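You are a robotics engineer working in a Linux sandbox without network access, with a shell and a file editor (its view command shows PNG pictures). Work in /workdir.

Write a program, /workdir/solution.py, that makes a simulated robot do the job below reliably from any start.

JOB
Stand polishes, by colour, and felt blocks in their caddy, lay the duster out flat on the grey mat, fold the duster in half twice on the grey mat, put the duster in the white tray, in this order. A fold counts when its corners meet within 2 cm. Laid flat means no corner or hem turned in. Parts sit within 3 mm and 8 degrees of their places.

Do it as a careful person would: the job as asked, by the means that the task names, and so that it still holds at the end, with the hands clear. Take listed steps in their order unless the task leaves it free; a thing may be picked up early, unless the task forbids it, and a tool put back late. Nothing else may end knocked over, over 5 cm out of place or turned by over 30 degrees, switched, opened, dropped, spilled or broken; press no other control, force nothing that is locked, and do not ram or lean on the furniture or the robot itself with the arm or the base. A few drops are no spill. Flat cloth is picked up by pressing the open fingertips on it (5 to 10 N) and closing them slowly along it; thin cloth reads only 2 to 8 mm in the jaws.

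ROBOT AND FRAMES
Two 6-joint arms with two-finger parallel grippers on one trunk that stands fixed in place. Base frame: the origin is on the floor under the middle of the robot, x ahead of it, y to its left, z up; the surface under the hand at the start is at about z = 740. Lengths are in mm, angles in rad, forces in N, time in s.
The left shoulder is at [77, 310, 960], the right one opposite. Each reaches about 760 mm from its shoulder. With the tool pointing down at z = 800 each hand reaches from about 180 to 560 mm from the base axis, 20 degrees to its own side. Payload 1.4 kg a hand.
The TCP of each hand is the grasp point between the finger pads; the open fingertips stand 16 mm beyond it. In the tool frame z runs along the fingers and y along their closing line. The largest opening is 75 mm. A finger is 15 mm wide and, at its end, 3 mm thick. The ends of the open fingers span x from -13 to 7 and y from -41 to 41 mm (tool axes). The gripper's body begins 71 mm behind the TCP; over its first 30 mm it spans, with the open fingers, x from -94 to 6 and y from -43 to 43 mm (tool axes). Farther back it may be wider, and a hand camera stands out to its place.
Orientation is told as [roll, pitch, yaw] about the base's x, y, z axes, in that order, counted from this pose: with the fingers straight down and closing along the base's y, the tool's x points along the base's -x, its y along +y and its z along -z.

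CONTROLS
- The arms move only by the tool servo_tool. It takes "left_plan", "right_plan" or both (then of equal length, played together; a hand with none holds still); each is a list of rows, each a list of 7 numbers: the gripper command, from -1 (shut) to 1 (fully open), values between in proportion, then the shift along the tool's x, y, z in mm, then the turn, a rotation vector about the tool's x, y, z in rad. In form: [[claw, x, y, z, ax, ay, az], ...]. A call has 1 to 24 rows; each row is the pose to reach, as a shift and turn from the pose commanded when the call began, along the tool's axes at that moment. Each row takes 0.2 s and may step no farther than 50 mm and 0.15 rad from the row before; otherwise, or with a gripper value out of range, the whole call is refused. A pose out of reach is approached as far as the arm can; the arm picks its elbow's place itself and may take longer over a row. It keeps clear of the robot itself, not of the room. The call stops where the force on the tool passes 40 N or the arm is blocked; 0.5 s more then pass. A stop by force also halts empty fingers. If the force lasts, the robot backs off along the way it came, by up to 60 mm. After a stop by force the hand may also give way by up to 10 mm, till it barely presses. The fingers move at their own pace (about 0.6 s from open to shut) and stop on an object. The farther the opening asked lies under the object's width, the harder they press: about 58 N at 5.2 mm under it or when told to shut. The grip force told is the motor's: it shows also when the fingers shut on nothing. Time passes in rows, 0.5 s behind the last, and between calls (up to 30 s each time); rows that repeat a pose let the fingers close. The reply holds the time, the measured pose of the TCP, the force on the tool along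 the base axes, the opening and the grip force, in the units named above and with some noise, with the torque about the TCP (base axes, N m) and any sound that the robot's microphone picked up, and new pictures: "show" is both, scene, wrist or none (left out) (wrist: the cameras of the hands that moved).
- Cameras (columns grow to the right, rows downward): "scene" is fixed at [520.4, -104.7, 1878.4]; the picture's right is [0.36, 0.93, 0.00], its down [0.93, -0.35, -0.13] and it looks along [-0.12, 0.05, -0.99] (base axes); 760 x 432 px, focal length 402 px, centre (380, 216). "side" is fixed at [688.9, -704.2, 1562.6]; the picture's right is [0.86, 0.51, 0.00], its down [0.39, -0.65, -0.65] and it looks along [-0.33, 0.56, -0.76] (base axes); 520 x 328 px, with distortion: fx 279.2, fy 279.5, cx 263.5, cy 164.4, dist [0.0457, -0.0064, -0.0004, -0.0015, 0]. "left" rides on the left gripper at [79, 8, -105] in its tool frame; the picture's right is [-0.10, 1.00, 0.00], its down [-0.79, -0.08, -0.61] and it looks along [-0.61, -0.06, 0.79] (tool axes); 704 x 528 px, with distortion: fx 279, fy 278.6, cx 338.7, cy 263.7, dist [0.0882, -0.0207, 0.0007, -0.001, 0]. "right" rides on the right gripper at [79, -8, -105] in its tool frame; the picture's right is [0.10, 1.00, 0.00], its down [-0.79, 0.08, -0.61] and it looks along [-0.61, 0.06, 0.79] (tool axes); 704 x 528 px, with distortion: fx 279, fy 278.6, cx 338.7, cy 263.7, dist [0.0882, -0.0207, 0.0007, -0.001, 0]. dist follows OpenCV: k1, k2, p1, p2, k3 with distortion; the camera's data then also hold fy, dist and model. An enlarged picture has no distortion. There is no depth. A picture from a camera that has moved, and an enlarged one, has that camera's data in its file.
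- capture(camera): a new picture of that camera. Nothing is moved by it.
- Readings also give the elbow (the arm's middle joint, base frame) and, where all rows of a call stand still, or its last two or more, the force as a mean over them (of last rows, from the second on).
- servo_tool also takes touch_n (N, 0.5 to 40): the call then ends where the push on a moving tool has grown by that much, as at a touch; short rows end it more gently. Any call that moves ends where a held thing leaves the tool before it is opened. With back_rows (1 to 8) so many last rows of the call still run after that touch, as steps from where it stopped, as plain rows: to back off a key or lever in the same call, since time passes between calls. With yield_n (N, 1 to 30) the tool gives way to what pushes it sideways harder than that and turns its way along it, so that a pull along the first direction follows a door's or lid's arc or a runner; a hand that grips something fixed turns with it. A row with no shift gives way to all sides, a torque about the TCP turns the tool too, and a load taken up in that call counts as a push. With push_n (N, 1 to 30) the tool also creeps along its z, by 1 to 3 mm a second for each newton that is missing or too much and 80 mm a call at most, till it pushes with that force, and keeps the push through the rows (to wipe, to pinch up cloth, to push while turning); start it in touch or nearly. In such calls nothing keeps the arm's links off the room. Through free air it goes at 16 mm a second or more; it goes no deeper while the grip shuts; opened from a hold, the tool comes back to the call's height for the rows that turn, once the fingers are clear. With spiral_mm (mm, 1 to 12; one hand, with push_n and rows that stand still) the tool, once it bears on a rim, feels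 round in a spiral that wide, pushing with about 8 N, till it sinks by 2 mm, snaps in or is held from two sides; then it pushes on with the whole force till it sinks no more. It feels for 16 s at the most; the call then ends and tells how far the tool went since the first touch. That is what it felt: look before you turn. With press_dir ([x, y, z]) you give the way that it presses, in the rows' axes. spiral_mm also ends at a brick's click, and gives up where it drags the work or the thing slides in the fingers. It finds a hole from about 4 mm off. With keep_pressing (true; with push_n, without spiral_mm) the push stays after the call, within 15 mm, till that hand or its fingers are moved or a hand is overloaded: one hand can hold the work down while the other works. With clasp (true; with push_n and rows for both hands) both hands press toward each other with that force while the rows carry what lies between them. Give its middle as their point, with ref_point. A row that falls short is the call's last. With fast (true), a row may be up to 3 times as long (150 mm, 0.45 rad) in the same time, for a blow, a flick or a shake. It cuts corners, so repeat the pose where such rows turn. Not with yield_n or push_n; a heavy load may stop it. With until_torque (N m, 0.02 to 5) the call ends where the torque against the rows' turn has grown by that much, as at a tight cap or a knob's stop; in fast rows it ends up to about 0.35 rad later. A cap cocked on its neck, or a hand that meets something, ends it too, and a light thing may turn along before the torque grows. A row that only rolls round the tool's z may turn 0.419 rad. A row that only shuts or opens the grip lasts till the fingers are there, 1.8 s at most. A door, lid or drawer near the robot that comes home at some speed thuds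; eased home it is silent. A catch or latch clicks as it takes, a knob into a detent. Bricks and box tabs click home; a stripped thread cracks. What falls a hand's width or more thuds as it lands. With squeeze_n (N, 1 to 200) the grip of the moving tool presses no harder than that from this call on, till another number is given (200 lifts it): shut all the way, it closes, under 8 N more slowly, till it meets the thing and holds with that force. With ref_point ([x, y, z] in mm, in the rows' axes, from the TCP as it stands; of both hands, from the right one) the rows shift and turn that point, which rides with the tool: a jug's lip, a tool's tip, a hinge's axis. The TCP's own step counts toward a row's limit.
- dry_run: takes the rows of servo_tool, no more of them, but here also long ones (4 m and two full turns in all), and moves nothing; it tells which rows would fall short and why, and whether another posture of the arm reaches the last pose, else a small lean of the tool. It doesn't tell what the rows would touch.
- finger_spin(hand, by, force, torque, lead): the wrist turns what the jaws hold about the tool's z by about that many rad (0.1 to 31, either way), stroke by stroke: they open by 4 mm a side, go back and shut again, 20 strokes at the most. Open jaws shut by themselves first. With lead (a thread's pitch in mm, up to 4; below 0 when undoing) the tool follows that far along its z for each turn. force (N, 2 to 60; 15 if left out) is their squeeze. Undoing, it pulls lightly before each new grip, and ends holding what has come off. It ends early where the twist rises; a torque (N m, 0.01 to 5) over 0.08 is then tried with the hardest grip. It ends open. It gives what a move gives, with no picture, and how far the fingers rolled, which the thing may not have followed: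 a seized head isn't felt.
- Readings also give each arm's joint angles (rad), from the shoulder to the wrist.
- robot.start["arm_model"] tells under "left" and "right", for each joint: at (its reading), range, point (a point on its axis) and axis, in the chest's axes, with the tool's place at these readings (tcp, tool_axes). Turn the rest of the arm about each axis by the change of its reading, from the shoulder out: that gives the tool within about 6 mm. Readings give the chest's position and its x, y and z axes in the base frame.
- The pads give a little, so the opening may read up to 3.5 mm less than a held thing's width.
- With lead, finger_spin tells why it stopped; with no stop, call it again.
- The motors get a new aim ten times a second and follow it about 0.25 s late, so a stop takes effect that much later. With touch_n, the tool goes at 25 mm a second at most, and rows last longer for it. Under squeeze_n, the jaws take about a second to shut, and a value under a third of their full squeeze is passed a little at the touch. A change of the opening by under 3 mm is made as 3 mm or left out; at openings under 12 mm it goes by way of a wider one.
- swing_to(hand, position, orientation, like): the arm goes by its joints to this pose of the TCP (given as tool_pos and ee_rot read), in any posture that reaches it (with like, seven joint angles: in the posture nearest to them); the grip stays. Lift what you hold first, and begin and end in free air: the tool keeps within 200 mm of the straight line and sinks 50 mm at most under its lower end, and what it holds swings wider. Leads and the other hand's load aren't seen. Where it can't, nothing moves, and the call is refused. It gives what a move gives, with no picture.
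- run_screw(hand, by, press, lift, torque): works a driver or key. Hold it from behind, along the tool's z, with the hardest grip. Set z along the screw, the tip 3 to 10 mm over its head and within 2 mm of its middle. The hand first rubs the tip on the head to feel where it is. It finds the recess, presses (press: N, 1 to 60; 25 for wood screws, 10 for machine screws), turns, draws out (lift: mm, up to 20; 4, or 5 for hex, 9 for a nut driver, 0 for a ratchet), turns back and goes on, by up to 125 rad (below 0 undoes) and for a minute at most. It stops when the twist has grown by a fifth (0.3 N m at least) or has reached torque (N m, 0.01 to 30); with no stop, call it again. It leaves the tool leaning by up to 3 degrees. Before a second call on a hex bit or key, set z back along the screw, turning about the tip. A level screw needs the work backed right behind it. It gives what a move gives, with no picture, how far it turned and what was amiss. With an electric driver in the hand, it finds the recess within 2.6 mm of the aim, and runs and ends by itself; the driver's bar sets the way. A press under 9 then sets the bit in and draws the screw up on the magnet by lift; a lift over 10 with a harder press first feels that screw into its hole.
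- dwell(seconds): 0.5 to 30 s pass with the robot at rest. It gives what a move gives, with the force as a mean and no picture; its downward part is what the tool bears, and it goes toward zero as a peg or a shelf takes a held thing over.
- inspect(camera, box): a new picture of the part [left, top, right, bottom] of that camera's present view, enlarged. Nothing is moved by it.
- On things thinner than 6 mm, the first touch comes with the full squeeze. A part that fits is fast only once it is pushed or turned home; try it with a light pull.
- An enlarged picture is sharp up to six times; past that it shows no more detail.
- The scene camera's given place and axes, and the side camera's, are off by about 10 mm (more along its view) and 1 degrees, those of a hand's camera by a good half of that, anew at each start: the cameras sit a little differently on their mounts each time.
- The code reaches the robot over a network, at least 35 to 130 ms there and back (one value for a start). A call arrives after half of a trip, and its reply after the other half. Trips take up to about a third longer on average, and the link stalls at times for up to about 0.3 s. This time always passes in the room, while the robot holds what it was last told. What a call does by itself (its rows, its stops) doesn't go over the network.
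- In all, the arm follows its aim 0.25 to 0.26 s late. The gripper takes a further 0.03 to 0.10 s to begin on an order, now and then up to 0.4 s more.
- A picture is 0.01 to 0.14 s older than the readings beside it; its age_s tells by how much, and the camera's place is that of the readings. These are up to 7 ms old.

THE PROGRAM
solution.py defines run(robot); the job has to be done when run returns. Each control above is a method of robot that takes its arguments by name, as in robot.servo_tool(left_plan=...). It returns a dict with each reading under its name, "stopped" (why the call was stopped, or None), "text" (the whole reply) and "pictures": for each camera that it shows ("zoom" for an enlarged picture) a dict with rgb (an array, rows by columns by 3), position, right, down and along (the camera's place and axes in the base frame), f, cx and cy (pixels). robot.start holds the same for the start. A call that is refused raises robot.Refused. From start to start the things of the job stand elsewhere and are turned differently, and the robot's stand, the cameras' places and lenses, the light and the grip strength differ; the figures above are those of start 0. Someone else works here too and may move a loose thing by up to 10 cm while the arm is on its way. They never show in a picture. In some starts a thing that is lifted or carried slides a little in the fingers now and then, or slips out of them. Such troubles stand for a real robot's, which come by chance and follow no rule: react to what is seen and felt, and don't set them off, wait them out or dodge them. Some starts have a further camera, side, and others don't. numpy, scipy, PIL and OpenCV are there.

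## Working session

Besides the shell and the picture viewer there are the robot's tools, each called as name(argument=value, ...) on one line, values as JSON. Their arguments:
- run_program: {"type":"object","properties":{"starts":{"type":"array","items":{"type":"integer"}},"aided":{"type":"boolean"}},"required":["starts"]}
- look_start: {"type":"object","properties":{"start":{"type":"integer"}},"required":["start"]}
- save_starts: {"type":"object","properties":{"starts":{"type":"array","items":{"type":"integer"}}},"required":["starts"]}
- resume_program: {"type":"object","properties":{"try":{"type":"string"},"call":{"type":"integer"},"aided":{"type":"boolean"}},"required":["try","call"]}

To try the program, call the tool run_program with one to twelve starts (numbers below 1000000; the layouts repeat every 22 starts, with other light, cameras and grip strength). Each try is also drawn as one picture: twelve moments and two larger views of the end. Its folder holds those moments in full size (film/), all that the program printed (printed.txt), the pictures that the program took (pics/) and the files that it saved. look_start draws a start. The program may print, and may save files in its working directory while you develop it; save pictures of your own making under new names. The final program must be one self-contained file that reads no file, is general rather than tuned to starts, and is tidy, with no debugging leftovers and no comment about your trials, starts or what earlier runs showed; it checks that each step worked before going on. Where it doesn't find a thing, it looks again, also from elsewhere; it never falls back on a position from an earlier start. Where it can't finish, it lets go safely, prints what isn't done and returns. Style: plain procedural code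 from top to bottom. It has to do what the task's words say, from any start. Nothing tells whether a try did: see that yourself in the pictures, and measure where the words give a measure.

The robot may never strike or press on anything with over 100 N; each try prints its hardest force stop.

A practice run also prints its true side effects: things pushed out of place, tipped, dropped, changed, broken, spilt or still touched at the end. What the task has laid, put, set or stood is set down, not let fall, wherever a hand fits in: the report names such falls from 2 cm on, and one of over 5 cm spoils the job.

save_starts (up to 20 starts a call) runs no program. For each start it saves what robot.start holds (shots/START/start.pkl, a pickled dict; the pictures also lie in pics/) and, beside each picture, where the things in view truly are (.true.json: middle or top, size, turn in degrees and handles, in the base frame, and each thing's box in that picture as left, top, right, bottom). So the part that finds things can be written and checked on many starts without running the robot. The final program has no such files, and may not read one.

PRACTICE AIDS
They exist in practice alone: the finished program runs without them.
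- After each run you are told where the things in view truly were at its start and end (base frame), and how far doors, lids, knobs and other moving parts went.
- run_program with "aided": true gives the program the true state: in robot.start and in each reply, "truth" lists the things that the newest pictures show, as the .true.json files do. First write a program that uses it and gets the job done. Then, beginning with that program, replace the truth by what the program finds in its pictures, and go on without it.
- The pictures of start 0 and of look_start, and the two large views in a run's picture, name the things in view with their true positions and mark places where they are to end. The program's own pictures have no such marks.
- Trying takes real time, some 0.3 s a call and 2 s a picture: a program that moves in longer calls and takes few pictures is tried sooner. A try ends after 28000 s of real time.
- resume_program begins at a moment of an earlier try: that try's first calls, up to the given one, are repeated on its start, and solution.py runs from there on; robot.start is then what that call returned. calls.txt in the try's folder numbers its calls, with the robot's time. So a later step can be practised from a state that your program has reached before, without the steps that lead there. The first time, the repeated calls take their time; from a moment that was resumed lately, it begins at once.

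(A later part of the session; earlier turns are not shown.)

```bash
cd /workdir/dev; cat e7.py e8.py
```

```text
import core
from core import *
from devutil import *
import pickle,traceback
I=lambda x:np.round(x).astype(int).tolist()
REC={}
def tb(): STATE['robot'].capture(camera='scene');return corners()
def spread(): e=corners()[:,:2];return max(np.linalg.norm(a-b) for a in e for b in e)
def cal(robot):
    begin(robot)
    for h in HANDS: set_up_arm(h)
    park(*HANDS);calibrate_scene_camera()
    for h in HANDS: calibrate_arm(h)
    save('cal')
def pic(name,d,r=None,c=None):
    v=d['view'];c=(d['outline'].min(0)+d['outline'].max(0))/2 if c is None else c;r=r or np.ptp(d['outline'],axis=0).max()/2+20;s=r/130
    im,ok=from_above(v,v['rgb'],plan_grid(c-r,c+r-.01,744,s));im=(im*ok[...,None])[...,::-1].copy()
    for p in corners(): cv2.circle(im,tuple(np.round((p[:2]-c+r)[::-1]/s).astype(int).tolist()),2,(255,0,0),-1)
    SN[0]+=1;cv2.imwrite('s%02d_%s.png'%(SN[0],name),im)
def log_cloth(d,steps):
    c=d['corners'];log('L',steps[-1:],'A %.3f'%(d['area']/9e4),I(np.linalg.norm(c-np.roll(c,-1,0),axis=1)),I(bluntness(d)),I(d['middle']-STATE['mat'][:2,3]),STATE['robot'].truth['duster']['lies_open'])
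    if steps: pic('L'+steps[-1],d,240,STATE['mat'][:2,3] if steps[-1]!='lift' else d['middle']);save('lay%d'%len(steps))
def log_press(tools): REC['tip']={h:(apply(where(h),[7,0,16])-apply(T,[7,0,16]))[:2] for h,T in tools.items()}
def log_pinch(tools): log('W',[(h[0],width(h),I(REC['tip'][h]),round(float(np.arccos(-T[2,2])),2)) for h,T in tools.items()])
def log_hang(): z=tb();log('hang',I(z-z.mean(0)),I(z[:,2].min()-742),width('right'))
for f in (log,log_cloth,log_press,log_pinch,log_hang): setattr(core,f.__name__,f)
def keep(name,d):
    REC[name]=dict(view=d['view'],outline=d['outline'],c=d['corners'],true=corners(),m=STATE['mat'][:2,3]);pickle.dump(REC,open('rec.pkl','wb'));pic(name,d);save(name)
def guarded(f):
    def run(robot):
        try: f(robot)
        except Exception: log('EXC',traceback.format_exc()[-250:].replace('\n','|'))
    return run
def true_tray():
    t=STATE['robot'].truth['white tray'];return to_w(t['top'])[:2],wrapped(np.radians(t['yaw'])+yaw_of(STATE['mat']),np.pi/2)
def step1():
    for n in range(3):
        d=lay_out();keep('laid',d);way=fold_once(d,8+3*n)
        if way: break
    d=see_duster();e=corners()[:,:2];log('F1',way,I([e[0]-e[3],e[1]-e[2]]));keep('fold1',d)
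    turn_strip(d,way);d=see_duster();keep('turned',d)
def step2():
    for n in range(3):
        d=see_duster();c0=corners()[:,:2];ax=unit(d['sides'][0][-1]-d['sides'][0][0]);A=np.array([ax,left_of(ax)]).T;ix=[3,0,2,1]
        if fold_again(d,2*n): break
    d=see_duster();e=corners()[:,:2];log('F2 B-T',I(np.array([c0[3]-c0[0],c0[2]-c0[1]])@A),'rel',I((e-e.mean(0))[ix]@A),'max %.1f'%spread());keep('fold2',d)
def step3():
    for n in range(2):
        d=see_duster();tray=see_tray();t=true_tray();log('tray err',I(tray['middle']-t[0]),I(np.degrees(tray['yaw']-t[1])))
        carry_to_tray(d,tray);d=see_duster();e=corners();t2=true_tray();R=rot(UP*t2[1])[:2,:2];o=(d['outline']-t2[0])@R
        log('TR max %.1f'%spread(),I((e-e.mean(0))[[3,0,2,1],:2]@R[:,::-1]*[-1,1]),'z',I(e[:,2]-744),'box',I([o.min(0),o.max(0)]),'moved',I(t2[0]-t[0]));keep('tray',d)
        if in_tray(d['middle'],tray): break
from e7 import *
IX=[3,0,2,1]
def ssnap(name,c,r=130,z=790):
    R=STATE['robot']
    if 'sidep' not in STATE: STATE['sidep']=R.capture(camera='side')['pictures']['side']
    p=STATE['sidep'];v=dict(p,pose=camera_pose(p))
    u=project(v,at(c,z));w=r*v['f']/np.linalg.norm(at(c,z)-v['pose'][:3,3])
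    im=R.inspect(camera='side',box=[int(max(0,u[0]-w*1.25)),int(max(0,u[1]-w)),int(u[0]+w*1.25),int(u[1]+w)])['pictures']['zoom']['rgb']
    SN[0]+=1;cv2.imwrite('s%02d_%s.png'%(SN[0],name),cv2.resize(im[...,::-1],(440,352),interpolation=cv2.INTER_AREA))
def zs(name,hand,w=150):
    a=ARMS[hand];k='wc'+hand
    if k not in STATE: STATE[k]=hand_view(hand)
    u=project(STATE[k],[0,0,25],a['mount'])
    r=STATE['robot'].inspect(camera=hand,box=[int(u[0]-w*1.33),int(max(0,u[1]-w*1.3)),int(u[0]+w*1.33),int(min(527,u[1]+w*.7))])
    SN[0]+=1;im=r['pictures']['zoom']['rgb'][...,::-1]
    cv2.imwrite('s%02d_%s.png'%(SN[0],name),cv2.resize(np.clip((im/255.)**.75*255,0,255).astype('uint8'),(400,300),interpolation=cv2.INTER_AREA))
def tips(): return {h:apply(where(h),[0,0,16]) for h in HANDS}
def stage(name,A,pics=''):
    e=tb()[IX];t=tips();o=t['right'].copy();o[2]=742;A3=np.eye(3);A3[:2,:2]=A
    log(name,I((e-o)@A3),'zR',I(t['right'][2]-742),'L',I((t['left']-t['right'])@A3),'W',width('left'),width('right'),'max %.0f'%spread())
    if 's' in pics: ssnap(name,(t['left'][:2]+t['right'][:2])/2+A[:,0]*30)
    if 'l' in pics: zs(name+'L','left')
    if 'r' in pics: zs(name+'R','right')
def plan2(cloth,r2=0,l2=0,share=1,ci=7,oi=10,op=44,opl=44,tl=.7,tr=.3,**k):
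    sides=cloth['sides'];ahead=unit(sides[0][-1]-sides[0][0]);hem,crease=(sides[0][0]+sides[0][-1])/2,(sides[2][0]+sides[2][-1])/2;G={};S={}
    for hand,side,mark,depth,tilt,o in (('left',sides[2],(1-share)*hem+share*crease+l2*ahead,ci,tl,opl),('right',sides[0],hem+r2*ahead,oi,tr,op)):
        inward=-SIDE[hand]*left_of(ahead);S[hand]=(point_of(side,mark)+depth*inward,inward,tilt)
        G[hand]=nearest_workable(hand,at(S[hand][0],CLOTH_Z+(hand=='left')),heading(inward),tilt,o)
    return G,S,ahead
def spots2(S,ahead,shift,marks,pull=0):
    return {h:[nearest_workable(h,at(s+shift+ahead*a-inw*pull,MAT_Z+z),heading(inw),t,0,ahead,l) for a,z,l in marks] for h,(s,inw,t) in S.items()}
def brief(name,A):
    e=tb()[IX];t=tips();r=(e-e.mean(0))[:,:2]@A
    log(name,I(r),'z',I(e[:,2]-742),'zR',I(t['right'][2]-742),I(t['left'][2]-742),'L',I((t['left']-t['right'])[:2]@A),'W',width('left'),width('right'),'max %.0f'%spread())
def lab2(pics=True,**k):
    d=see_duster();G,S,ax=plan2(d,**k);A=np.array([ax,left_of(ax)]).T;op={'left':k.get('opl',44),'right':k.get('op',44)}
    shift=np.array([STATE['mat'][0,3]-50-d['middle'][0],0])
    hover(G,44);set_jaws(op);press_down(G,[k.get('fl',10),k.get('fr',7)]);stage('press',A);set_jaws({h:0 for h in G},9);stage('shut',A,'lr'*pics)
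    move({h:[shifted(T,UP*15)] for h,T in G.items()},10)
    move(spots2(S,ax,0*shift,[(0,53,0),(20,108,.1)]),12)
    move(spots2(S,ax,shift,[(170,150,.2)]),12);stage('hang',A,'lr'*pics)
    move(spots2(S,ax,shift,[(160,138,.2),(130,120,.25),(91,87,.3),(49,52,.3),(19,22,.3),(0,11,.3)]),12);brief('z11',A)
    move(spots2(S,ax,shift,[(-8,4,.3),(-25,4,.3)]),8);brief('z4',A)
    move(spots2(S,ax,shift,[(-30,4,.7),(-50,4,.7)]),8);brief('z4 l.7',A)
    move(spots2(S,ax,shift,[(-55,1,.7),(-75,1,.7)]),8);brief('z1 l.7',A)
    let_go(*HANDS);d=see_duster();pic('end',d);brief('end',A)
def spots3(S,ahead,shift,marks,pull=0):
    return {h:[nearest_workable2(h,at(s+shift+ahead*m[0]-inw*pull,MAT_Z+m[1]),heading(inw),t,ahead,m[2] if h=='right' else m[3]) for m in marks] for h,(s,inw,t) in S.items()}
def nearest_workable2(hand,spot,yaw,tilt,toward,lean):
    for angle,change in sorted(itertools.product(np.arange(-.6,1.5,.1),np.arange(-.2,.41,.1)),key=lambda o:abs(o[0]-lean)+2*abs(o[1])):
        tool=leaned(tip_pose(spot,yaw,tilt+change),spot,toward,angle)
        if workable(hand,[tool],0): return tool
def lab3(variants,**k):
    d=see_duster();G,S,ax=plan2(d,**k);A=np.array([ax,left_of(ax)]).T;op={'left':k.get('opl',44),'right':k.get('op',44)}
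    shift=np.array([STATE['mat'][0,3]-25-d['middle'][0],0])
    hover(G,44);set_jaws(op);press_down(G,[k.get('fl',10),k.get('fr',7)]);stage('press',A);set_jaws({h:0 for h in G},9);stage('shut',A)
    move({h:[shifted(T,UP*15)] for h,T in G.items()},10)
    move(spots2(S,ax,0*shift,[(0,53,0),(20,108,.1)]),12)
    for n,(lr,ll,drag,pics) in enumerate(variants):
        move(spots3(S,ax,shift,[(150+drag,165,.3,.3),(150+drag,155,lr,ll)]),12);stage('hang',A,'r'*pics)
        move(spots3(S,ax,shift,[(145+drag,135,lr,ll),(118+drag*.7,112,lr,ll),(75+drag*.3,85,lr,ll),(40,55,min(lr,1.1),min(ll,1.1))]),12);brief('mid',A)
        if pics: zs('mid','right');ssnap('mid',tips()['right'][:2]+[50,60])
        move(spots3(S,ax,shift,[(17,28,min(lr,.8),min(ll,.8)),(3,11,min(lr,.5),min(ll,.5))]),10);brief('DOWN %s'%[lr,ll,drag],A)
        if n<len(variants)-1: move(spots3(S,ax,shift,[(40,70,.3,.3),(110,135,.3,.3)]),14)
    let_go(*HANDS);d=see_duster();pic('end',d);brief('end',A)
def scoop_pose(hand,spot,inward,lean,opening,flip=1,tilt=0):
    tool=leaned(tool_pose([0,0,0],heading(flip*left_of(inward)),tilt),np.zeros(3),inward,lean)
    edges=[apply(tool,[tip_point(tilt)[0],s*(opening/2+3),TIP_REACH]) for s in (1,-1)]
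    return shifted(tool,spot-min(edges,key=lambda e:e[2]))
def scoop(d,lean=.75,op=30,deep=22,pin=False,force=3,flip=1,look=True,frac=.5,tilt=0):
    side=d['sides'][3];edge=point_of(side,side[0]*(1-frac)+side[-1]*frac);inw=left_of(unit(side[-1]-side[0]));A=np.array([inw,left_of(inw)]).T;h='right'
    P=lambda a,z=0,o=op:scoop_pose(h,at(edge+inw*a,MAT_Z+z),inw,lean,o,flip,tilt)
    log('scoop ok',[workable(h,[P(a)],op) for a in (-12,deep)])
    if pin:
        T=nearest_workable('left',at(edge+inw*95+left_of(inw)*15,CLOTH_Z+5),heading(-left_of(inw)),.6,0);hover({'left':T},0);press_down({'left':T},[5])
    c0=tb()[IX];hover({h:P(-12)},op);press_down({h:P(-12)},[force])
    follow({h:[pressing(h,P(deep),force)]},5);c1=tb()[IX];log('pushed',I((c1-c0)[:,:2]@A),'tip',I((where(h)[:3,3]-P(deep)[:3,3])))
    if look: zs('in',h,120);ssnap('in',edge,70,750)
    os_=np.linspace(op,0,9)[1:];play({h:[pressing(h,P(deep,max(0,5-o/3),max(o,4)),force*.5) for o in os_]+[pressing(h,P(deep,5,4),0)]*2},{h:[*os_,0,0]})
    if look: zs('shut',h,120)
    if pin: withdraw('left')
    move({h:[P(deep,25,4)]},8);log('scooped',width(h),I((tb()[IX]-c0)[:,:2]@A))
    return P,A,edge,inw
def log_scoop(T): log('scoop',I(where('right')[:3,3]-T[:3,3]),width('right'))
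core.log_scoop=log_scoop
def slot(tag):
    import os
    for k in range(99):
        try: os.close(os.open('/workdir/dev/q/%s_%d'%(tag,k),os.O_CREAT|os.O_EXCL));return k
        except FileExistsError: pass
        except OSError: return int(np.random.default_rng().integers(99))
def record(name,c,r=190,**k):
    v=scene_view(c-r,c+r);tb();REC[name]=dict(view=v,true=corners(),m=STATE['mat'][:2,3],tools={h:where(h) for h in HANDS},W={h:width(h) for h in HANDS},**k);pickle.dump(REC,open('rec.pkl','wb'))
def spots4(S,ahead,shift,marks,dz=0):
    return {h:[nearest_workable(h,at(s+shift+ahead*m[0],MAT_Z+m[1]+(h=='left')*dz*min(1,m[1]/100)),heading(inw),t,0,ahead,m[2] if h=='right' else m[3]) for m in marks] for h,(s,inw,t) in S.items()}
def lab4(variants,**k):
    d=see_duster();G,S,ax=plan2(d,**k);A=np.array([ax,left_of(ax)]).T;op={'left':k.get('opl',44),'right':k.get('op',44)};c0=tb()[IX][:,:2]@A
    shift=np.array([STATE['mat'][0,3]-25-d['middle'][0],0])
    hover(G,44);set_jaws(op);press_down(G,[k.get('fl',10),k.get('fr',7)]);set_jaws({h:0 for h in G},int(max(op.values())/4.5))
    move({h:[shifted(T,UP*15)] for h,T in G.items()},10);record('pinch2',d['middle'],ax=ax,S=S,c=d['corners'])
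    move(spots2(S,ax,0*shift,[(0,53,0),(20,108,.1)]),12)
    for n,(lr,ll,drag,dz) in enumerate(variants):
        move(spots4(S,ax,shift,[(150+drag,165,.3,.3)],dz),12)
        if n==0:
            e=tb()[IX];t=tips();v=e-t['right'];log('P',k,'TB0',I([c0[1]-c0[0],c0[3]-c0[2]]),'len',I(np.linalg.norm(v,axis=1)),'lat',I(v[:,:2]@A[:,1]),'W',width('left'),width('right'))
        move(spots4(S,ax,shift,[(150+drag,155,lr,ll),(145+drag,135,lr,ll),(118+drag*.7,112,lr,ll),(75+drag*.3,85,lr,ll),(40,55,min(lr,1.1),min(ll,1.1)),(17,28,min(lr,.8),min(ll,.8)),(3,11,min(lr,.5),min(ll,.5))],dz),12)
        record('down%d'%n,d['middle']+shift+ax*75,130,p=(lr,ll,drag,dz));e=corners()[IX]
        log('D',lr,ll,drag,dz,I((e-e.mean(0))[:,:2]@A),'max %.0f'%spread())
        if n<len(variants)-1: move(spots4(S,ax,shift,[(40,70,.3,.3),(110,135,.3,.3)],dz),14)
    let_go(*HANDS);d=see_duster();keep('fold2',d);log('F2 max %.0f'%spread())
def step3():
    for n in range(2):
        d=see_duster();tray=see_tray();t=true_tray()
        carry_to_tray(d,tray);d=see_duster();e=corners();t2=true_tray();R=rot(UP*t2[1])[:2,:2];o=(d['outline']-t2[0])@R
        log('TR',TUNE['tl'],'max %.1f'%spread(),I((e-e.mean(0))[IX,:2]@R),'z',I(e[:,2]-744),'box',I([o.min(0),o.max(0)]),'moved',I(t2[0]-t[0]));keep('tray',d)
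        if in_tray(d['middle'],tray): break
def log_hang(): z=tb();log('hang',I(z[IX,2]-742),width('right'))
core.log_hang=log_hang
def log_slide(turn,shift): log('SL',round(turn,2),I(shift),'max %.1f'%spread())
core.log_slide=log_slide
def step3():
    tray=see_tray();t=true_tray();d=bring_to_rim(tray);keep('staged',d)
    for n in range(2):
        draw_into_tray(d,tray,6+3*n);d=see_duster();e=corners();t2=true_tray();R=rot(UP*(t2[1]+np.pi/2))[:2,:2];o=(d['outline']-t2[0])@R
        log('TR max %.1f'%spread(),I((e-e.mean(0))[IX,:2]@R),'z',I(e[:,2]-744),'box',I([o.min(0),o.max(0)]),'moved',I(t2[0]-t[0]));keep('tray',d)
        if in_tray(d['middle'],tray): break
def log_hang():
    e=tb();w=direction(true_tray()[1]+np.pi/2);log('at',I((e-e.mean(0))[IX,:2]@np.array([w,left_of(w)]).T),'max %.0f'%spread(),width('right'))
    if REC.get('pics'): zs('t','right',170)
core.log_hang=log_hang
def step4(op):
    tray=see_tray();t=true_tray();d=see_duster()
    for n in range(2):
        draw_into_tray(d,tray,op+4*n);d=see_duster();e=corners();t2=true_tray();R=rot(UP*(t2[1]+np.pi/2))[:2,:2];o=(d['outline']-t2[0])@R
        log('TR max %.1f'%spread(),I((e-e.mean(0))[IX,:2]@R),'z',I(e[:,2]-744),'box',I([o.min(0),o.max(0)]),'moved',I(t2[0]-t[0]));keep('tray',d)
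        if in_tray(d['middle'],tray): break
```

```bash
cd /workdir/dev; cat src/00_head.py src/20_arm.py src/30_motion.py src/33_clearance.py src/35_touch.py devutil.py
```

```text
"""Stand the polishes and felt blocks in their caddy, lay the duster out on the
mat, fold it twice and put it in the tray.

All places are kept in a frame tied to the grey mat. The scene camera and both
arms are first calibrated against the mat's edges and grid; every later step is
aimed from fresh pictures and checked in pictures afterwards.
"""
import itertools
import re

import cv2
import numpy as np
from scipy.ndimage import gaussian_filter, map_coordinates, minimum_filter1d
from scipy.optimize import least_squares
from scipy.signal import fftconvolve
from scipy.spatial.transform import Rotation

HANDS = ("left", "right")
SIDE = {"left": 1, "right": -1}
BENCH_Z = 740.0
MAT_Z = 742.0
MAT_HALF = 190.0
GRID_PITCH = 40.0
FULL_OPENING = 75.0
TIP_REACH = 16.0
UP = np.array([0.0, 0.0, 1.0])
SMALL_STEP = np.array([12.0, 12.0, 12.0, 0.05, 0.05, 0.05])

STATE = {}
ARMS = {}


class Unfinished(Exception):
    """A step of the job could not be done."""


# Outlines of the hand in its tool frame, with a margin; a finger's y counts from its pad.
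FINGER_HULL = [(x, y, z) for z, xs, ys in ((19, (-8, 8), (-3, 6)), (-72, (-42, 12), (-3, 32))) for x in xs for y in ys]
PALM_HULL = list(itertools.product((-60, 10), (-62, 62), (-66, -100)))


# ---------------------------------------------------------------- arm model

JOINTS = [0, 1, 3, 4, 5, 6]
# Where the last two joints cross, in the tool frame.
WRIST = np.array([-44.0, 0.0, -166.0])
# Expected size of each error of an arm: joint zeros, sag under the arm's own
# weight, place and lean of its foot, and place and turn of the tool on it.
ERROR_SCALE = np.r_[[0.04] * 6, 0.001, 0.004, 0.006, [20.0] * 3, [0.012] * 3, [3.0] * 3, [0.012] * 3]


def set_up_arm(hand):
    start = STATE["reply"]
    model = start["arm_model"][hand]
    chest = pose(squared_up(np.array(start["chest axes"]).T), start["chest position"])
    arm = ARMS[hand] = {
        "zero": np.array(model["at"])[JOINTS],
        "range": np.array(model["range"])[JOINTS],
        "points": apply(chest, np.array(model["point"])[JOINTS]),
        "axes": np.array([chest[:3, :3] @ unit(model["axis"][j]) for j in JOINTS]),
        "tool": chest @ pose(squared_up(np.array(model["tool_axes"]).T), model["tcp"]),
        "errors": np.zeros(len(ERROR_SCALE)),
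        "sightings": [],
        "opening": FULL_OPENING,
    }
    arm["command"] = read_pose(hand)
    arm["told_mount"] = inverse(arm["command"]) @ camera_pose(start["pictures"][hand])
    arm["mount"] = arm["told_mount"]


def chain(hand, q):
    """Tool pose, joint points and joint axes of the ideal arm."""
    arm = ARMS[hand]
    turn, shift = np.eye(3), np.zeros(3)
    points, axes = np.empty((6, 3)), np.empty((6, 3))
    for j, angle in enumerate(q - arm["zero"]):
        points[j], axes[j] = turn @ arm["points"][j] + shift, turn @ arm["axes"][j]
        turn = turn @ rot(arm["axes"][j] * angle)
        shift = points[j] - turn @ arm["points"][j]
    return pose(turn, shift) @ arm["tool"], points, axes


def weight_torques(hand, q):
    """Rough torques (N m) of the arm's own weight on its three pitch joints."""
    tool, points, axes = chain(hand, q)
    middles = np.array([points[1:3].mean(0), points[2:4].mean(0), apply(tool, [-45, 0, -135])])
    moments = [np.cross(middles[j - 1:] - points[j], -UP * 0.00981) @ axes[j] for j in (1, 2, 3)]
    return np.array([m @ np.array([1.4, 1.0, 1.5])[j:] for j, m in enumerate(moments)])


def true_pose(hand, q, errors=None, torques=None):
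    """Where the tool really is when the joints read q."""
    e = ARMS[hand]["errors"] if errors is None else errors
    torques = weight_torques(hand, q) if torques is None else torques
    tool = chain(hand, q + e[:6] + np.r_[0, e[6:9] * torques, 0, 0])[0]
    foot = pose(place=ARMS[hand]["points"][0])
    return nudged(foot, e[9:15]) @ inverse(foot) @ tool @ pose(rot(e[18:21]), e[15:18])


def ideal_joints(hand, goal, q):
    """Joint angles of the ideal arm for a pose, and whether they reach it."""
    low, high = ARMS[hand]["range"].T
    last = np.inf
    for _ in range(30):
        tool, points, axes = chain(hand, q)
        miss = gap(tool, goal) * [1, 1, 1, 200, 200, 200]
        size = np.linalg.norm(miss)
        if size < 0.05 or abs(last - size) < 0.002 * size:
            break
        last = size
        jacobian = np.vstack([np.cross(axes, tool[:3, 3] - points).T, 200 * axes.T])
        step = np.linalg.solve(jacobian.T @ jacobian + 16 * np.eye(6), jacobian.T @ miss)
        q = np.clip(q + step * min(1, 0.5 / np.abs(step).max()), low, high)
    return q, size < 0.3


def first_guess(hand, goal):
    arm = ARMS[hand]
    bearing = heading(apply(goal, WRIST) - arm["points"][0])
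    home = heading(arm["points"][3] - arm["points"][0])
    swivel = arm["zero"][0] + (bearing - home) * arm["axes"][0, 2]
    twist = np.clip(wrapped(yaw_of(goal) - bearing) * arm["axes"][5, 2], -1.9, 1.9)
    return np.array([swivel, 0.7, 1.6, 0.7, np.pi / 2, twist])


def joints_for(hand, goal, q=None):
    """Joint readings that truly put the tool at goal, and whether it is in reach."""
    q, reached = ideal_joints(hand, goal, first_guess(hand, goal) if q is None else q)
    for _ in range(3):
        aim = chain(hand, q)[0] @ inverse(true_pose(hand, q)) @ goal
        q, reached = ideal_joints(hand, aim, q)
    return q, reached


def joint_margin(hand, q):
    """Distance (rad) to the nearest joint stop or to the stretched elbow."""
    low, high = ARMS[hand]["range"].T
    return min((q - low).min(), (high - q).min(), q[2] - 0.42)


def in_reach(hand, tool, margin=0.04):
    wrist = apply(tool, WRIST) - ARMS[hand]["points"][0]
    radial = at(unit(wrist[:2]), 0)
    last_link = unit(radial * (tool[:3, 2] @ radial) + UP * tool[2, 2])
    if np.linalg.norm(wrist - 74 * last_link - 20 * radial - 41 * UP) > 540:
        return False
    q, reached = joints_for(hand, tool)
    return reached and joint_margin(hand, q) > margin


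def read_joints(hand):
    reply = STATE["reply"]
    q = np.array(reply[hand + "_joint angles"])[JOINTS]
    tool = chain(hand, q)[0]
    place = 0.3 * tool[:3, 3] + 0.7 * np.array(reply[hand + "_tool_pos"])
    return ideal_joints(hand, pose(tool[:3, :3], place), q)[0]


def read_pose(hand):
    return chain(hand, read_joints(hand))[0]


def where(hand):
    return true_pose(hand, read_joints(hand))


def width(hand):
    return STATE["reply"][hand + "_gripper_width"]


# ---------------------------------------------------------------- motion

def play(aims, openings=None, **options):
    """Send rows of reading-frame poses, 24 to a call; tell why they stopped, if so.

    A stop only because a held thing shifted or left is passed over: what the
    fingers hold is judged from their opening and from pictures.
    """
    count, first = len(next(iter(aims.values()))), 0
    while first < count:
        if not within_a_row(aims, first):
            follow({hand: [frames[first]] for hand, frames in aims.items()}, 20)
            if not within_a_row(aims, first):
                return "the arm does not get there"
        plans, last = {}, min(first + 24, count) - 1
        for hand, frames in aims.items():
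            arm = ARMS[hand]
            jaws = openings[hand] if openings else [arm["opening"]] * count
            steps = [inverse(arm["command"]) @ frame for frame in frames[first:last + 1]]
            plans[hand + "_plan"] = [
                [float(np.clip(2 * jaw / FULL_OPENING - 1, -1, 1)), *step[:3, 3].round(3).tolist(),
                 *rot_vector(step[:3, :3]).round(5).tolist()] for jaw, step in zip(jaws[first:], steps)]
        reply = STATE["reply"] = STATE["robot"].servo_tool(**plans, **options)
        stop = reply["stopped"]
        row = re.search(r"row (\d+)", stop or "")
        last = min(last, first + int(row.group(1)) - 1) if row else last
        for hand, frames in aims.items():
            fell_short = re.search(hand + r" hand out of reach.*row %d\b" % (last - first + 1), reply["text"])
            astray = np.linalg.norm(gap(read_pose(hand), frames[last]) * [1, 1, 1, 120, 120, 120]) > 60
            ARMS[hand]["command"] = read_pose(hand) if stop or fell_short or astray else frames[last]
            if openings:
                ARMS[hand]["opening"] = openings[hand][last]
        if stop and "left the tool" not in stop:
            return stop
        first = last + 1
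    return None


def within_a_row(aims, row):
    return all(rows_between(ARMS[hand]["command"], frames[row], 47) <= 1 for hand, frames in aims.items())


def rows_between(start, end, speed):
    step = gap(start, end)
    return max(np.linalg.norm(step[:3]) / speed, np.linalg.norm(step[3:]) / (0.045 + speed * 0.002))


def follow(paths, speed=30.0, **options):
    """Run through reading-frame poses at about speed mm a row, easing in and out."""
    paths = {hand: [ARMS[hand]["command"], *frames] for hand, frames in paths.items()}
    legs = np.max([[rows_between(a, b, speed) for a, b in zip(frames, frames[1:])]
                   for frames in paths.values()], axis=0) + 1e-6
    marks = np.r_[0, np.cumsum(legs)]
    rows = int(np.ceil(marks[-1] + 1.4))
    pace = np.minimum(1, np.minimum(np.arange(rows) + 1, rows - np.arange(rows)) / 2.5)
    places = np.interp(np.cumsum(pace) / pace.sum() * marks[-1], marks, np.arange(len(marks)))
    spots = [(min(int(p), len(legs) - 1), p - min(int(p), len(legs) - 1)) for p in places]
    return play({hand: [blend(frames[i], frames[i + 1], share) for i, share in spots]
                 for hand, frames in paths.items()}, **options)


def reading_for(hand, goal):
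    """The pose to command so that the tool truly comes to goal."""
    q = joints_for(hand, goal)[0]
    return chain(hand, q)[0] @ inverse(true_pose(hand, q)) @ goal


def move(paths, speed=30.0, **options):
    """Move one hand or both in straight lines through true poses."""
    return follow({hand: [reading_for(hand, goal) for goal in goals]
                   for hand, goals in paths.items()}, speed, **options)


def travel(goals, speed=40.0):
    """Move through free air by the joints, never lower than the lower end."""
    paths = {}
    for hand, goal in goals.items():
        start, end = read_joints(hand), joints_for(hand, goal)[0]
        frames = [chain(hand, start + (end - start) * share)[0] for share in np.linspace(0, 1, 9)]
        floor = min(frames[0][2, 3], frames[-1][2, 3])
        paths[hand] = [shifted(frame, UP * max(0, floor - frame[2, 3])) for frame in frames[1:]]
    return follow(paths, speed)


def settle(aims, within=0.8, tries=5):
    """Work against the joints' friction until the readings meet the aims."""
    for _ in range(tries):
        misses = {hand: gap(read_pose(hand), aim) for hand, aim in aims.items()}
        misses = {hand: miss for hand, miss in misses.items()
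                  if np.linalg.norm(miss * [1, 1, 0.6, 60, 60, 60]) > within}
        if not misses or play({hand: [nudged(ARMS[hand]["command"], np.clip(miss, -SMALL_STEP, SMALL_STEP))]
                               for hand, miss in misses.items()}):
            return


def set_jaws(openings, rows=1, **options):
    """Bring the fingers to these openings over so many rows, the tools at rest."""
    ramps = {hand: [*np.linspace(ARMS[hand]["opening"], opening, rows + 1)[1:], opening]
             for hand, opening in openings.items()}
    return play({hand: [ARMS[hand]["command"]] * (rows + 1) for hand in openings}, ramps, **options)


def park(*hands):
    """Fold arms back beside the robot's plate, out of the scene camera's way."""
    rises = {hand: where(hand) for hand in hands if where(hand)[2, 3] < 925}
    if rises:
        travel({hand: raised(hand, tool, 935) for hand, tool in rises.items()})
    travel({hand: true_pose(hand, np.array([-SIDE[hand] * 1.2, -0.3, 2.0, 1.3, np.pi / 2, 0])) for hand in hands})


def raised(hand, tool, height):
    """The pose straight above, drawn toward or away from the shoulder as far as reach demands."""
    inward = at(unit(ARMS[hand]["points"][0, :2] - tool[:2, 3]), 0)
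    goals = [shifted(tool, UP * (height - tool[2, 3]) + inward * back) for back in sorted(range(195, -91, -15), key=abs)]
    return next((goal for goal in goals if in_reach(hand, goal, 0.03)), goals[0])


# ---------------------------------------------------------------- clearance

def block(place, yaw, half, top, radius=0.0, bottom=BENCH_Z):
    """An upright obstacle: a rectangle, grown by a radius."""
    return np.array([place[0], place[1], yaw, half[0], half[1], radius, bottom, top], float)


def hand_spheres(hand, opening):
    """The hand as balls (x, y, z, radius) in its tool frame."""
    finger = [(x, r - 0.5, z, r) for z, r, xs in ((13, 3, (-6, 0, 5)), (3, 4.5, (-13, -5, 3)), (-8, 6, (-21, -10, 1)),
                                                 (-22, 9, (-34, -18, -2)), (-42, 13, (-58, -32, -5)),
                                                 (-58, 15, (-83, -45, -6))) for x in xs]
    balls = [(x, side * (opening / 2 + y), z, r) for x, y, z, r in finger for side in (1, -1)]
    balls += [(x, y, -80, 17) for x in (-80, -45, -10) for y in (-30, 0, 30)]
    balls += [(-45, 0, -115, 34), (-45, 0, -175, 42), (5, 0, -122, 14), (40, 0, -122, 14),
              (86, 8 * SIDE[hand], -118, 24)]
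    return np.array(balls, float)


def room(balls, tool, obstacles):
    """The least gap between balls that ride on a tool and some obstacles."""
    centres = apply(tool, balls[:, :3])
    x, y, yaw, half_x, half_y, radius, bottom, top = np.array(obstacles).T[:, :, None]
    local = (centres[:, 0] - x + 1j * (centres[:, 1] - y)) * np.exp(-1j * yaw)
    aside = box_distance(np.abs(local.real) - half_x, np.abs(local.imag) - half_y) - radius
    above = np.maximum(bottom - centres[:, 2], centres[:, 2] - top)
    return (box_distance(aside, above) - balls[:, 3]).min()


def box_distance(a, b):
    """Signed distance from a box, given how far a point lies beyond two of its faces."""
    return np.hypot(np.maximum(a, 0), np.maximum(b, 0)) + np.minimum(np.maximum(a, b), 0)


def bench_block():
    return block((0, 0), 0, (2000, 2000), BENCH_Z, bottom=0)


def fixtures():
    """The robot's own trunk and shoulders, and the walls beyond the bench's left and far edges."""
    middle = STATE["mat"][:2, 3]
    return [block((0, 0), 0, (175, 420), 895), block((0, 0), 0, (125, 370), 1050),
            block(middle + [0, 750], 0, (900, 100), 2000), block(middle + [460, 0], 0, (100, 900), 2000)]


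def workable(hand, tools, opening):
    """Whether a hand reaches all these poses and stays clear of what stands about."""
    obstacles = fixtures() + STATE.get("standing", [])
    return all(room(hand_spheres(hand, opening), tool, obstacles) > 10 and in_reach(hand, tool) for tool in tools)


def arm_spheres(hand, tool, opening):
    """A hand and its forearm as balls (x, y, z, radius) in the room."""
    balls, points = hand_spheres(hand, opening), chain(hand, joints_for(hand, tool)[0])[1]
    forearm = [[*points[3] + (points[2] - points[3]) * share, 48] for share in np.linspace(0, 1, 8)]
    return np.vstack([np.c_[apply(tool, balls[:, :3]), balls[:, 3]], forearm])


def gap_between_arms(tools, opening):
    a, b = (arm_spheres(hand, tools[hand], opening) for hand in HANDS)
    return (np.linalg.norm(a[:, None, :3] - b[None, :, :3], axis=2) - a[:, None, 3] - b[None, :, 3]).min()


def bearing_to(hand, place):
    return heading(np.asarray(place)[:2] - ARMS[hand]["points"][0, :2])


JOINT_STIFFNESS = np.array([75.0, 75.0, 80.0, 10.0, 10.0, 10.0])


def tip_point(tilt):
    """The lowest point of the fingertips, in the tool frame."""
    return np.array([7 * np.clip(tilt / 0.1, -1, 1), 0, TIP_REACH])


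def tip_pose(place, yaw, tilt):
    """The tool pose that puts the lowest point of the fingertips at a place."""
    tool = tool_pose([0, 0, 0], yaw, tilt)
    return shifted(tool, place - apply(tool, tip_point(tilt)))


def pressing(hand, goal, force):
    """The pose to command so that the soft arm, resting at goal, presses down with a force."""
    q = joints_for(hand, goal)[0]
    tool, points, axes = chain(hand, q)
    torques = np.cross(axes, apply(tool, [0, 0, TIP_REACH]) - points) @ (-UP * force / 1000)
    return chain(hand, q + torques / JOINT_STIFFNESS)[0]


import pickle,numpy as np,core,cv2,time
np.set_printoptions(linewidth=200,suppress=True,precision=1)
LIMIT=[1e9]
class Spy:
    """Counts calls, keeps the newest truth, and logs."""
    def __init__(s,robot,n=0): s.r=robot;s.n=n;s.start=robot.start;s.Refused=robot.Refused;s.truth={};s.keep(robot.start);s.f=open('dev.txt','a');s.t=robot.start.get('time_s',0)
    def keep(s,r):
        seen=set()
        for t in r.get('truth') or []:
            k=t['name']+('2' if t['name'] in seen else '');seen.add(t['name']);s.truth[k]=t
    def __getattr__(s,name):
        def f(**kw):
            if s.t>LIMIT[0]: LIMIT[0]=1e9;raise core.Unfinished('dev time limit')
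            r=getattr(s.r,name)(**kw);s.n+=1;s.keep(r);s.t=r.get('time_s',s.t)
            if r.get('stopped') or 'out of reach' in r['text'] or 'sound' in r['text']:
                log('call',s.n,name,'stopped:',r.get('stopped'),[l for l in r['text'].split('\n') if 'reach' in l or 'sound' in l])
            return r
        return f
def log(*a):
    s=core.STATE.get('robot')
    with open('dev.txt','a') as f: print('[%s %.0f]'%(getattr(s,'n','-'),getattr(s,'t',0)),*a,file=f)
def begin(robot):
    core.STATE.clear();core.ARMS.clear()
    core.STATE.update(robot=Spy(robot),reply=robot.start)
def save(name):
    S={k:v for k,v in core.STATE.items() if k!='robot'}
    pickle.dump((S,core.ARMS,core.STATE['robot'].n,core.STATE['robot'].truth),open(name+'.pkl','wb'));log('saved',name)
def load(robot,path):
    S,A,n,truth=pickle.load(open(path,'rb'))
    core.STATE.clear();core.ARMS.clear();core.STATE.update(S);core.ARMS.update(A)
    if robot is not None:
        core.STATE['robot']=Spy(robot,n);truth.update(core.STATE['robot'].truth);core.STATE['robot'].truth=truth
def to_w(p):
    """true base frame -> the program's mat frame"""
    m=core.STATE['robot'].truth['grey mat']
    return core.apply(core.STATE['mat'],np.array(p,float)-m['top'])
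def tool_text(h):
    r=core.STATE['reply'];T=core.where(h)
    return '%s tip %s w %.1f F %s lag %s'%(h,core.apply(T,[0,0,16]),core.width(h),np.array(r[h+'_force']),core.gap(core.ARMS[h]['command'],core.read_pose(h))[:3])
SN=[0]
def snap(name,low=None,high=None,hand=None):
    m=core.STATE['mat'][:2,3]
    low=m+[-270,-560] if low is None else np.array(low);high=m+[260,240] if high is None else np.array(high)
    v=core.scene_view(low,high)
    im=core.from_above(v,v['rgb'],core.plan_grid(low,high,742,1.3))[0]
    SN[0]+=1;cv2.imwrite('s%02d_%s.png'%(SN[0],name),im[...,::-1])
    d=core.STATE['robot'].truth.get('duster')
    if d: log(name,'corners',(to_w(d['own_corners'])-[m[0],m[1],742]).round().astype(int).tolist(),d['top_z'],d['lies_open'])
def wsnap(name,hand):
    v=core.hand_view(hand);SN[0]+=1;cv2.imwrite('s%02d_%s.png'%(SN[0],name),v['rgb'][:408,44:660,::-1])
def corners(): return to_w(core.STATE['robot'].truth['duster']['own_corners'])
```

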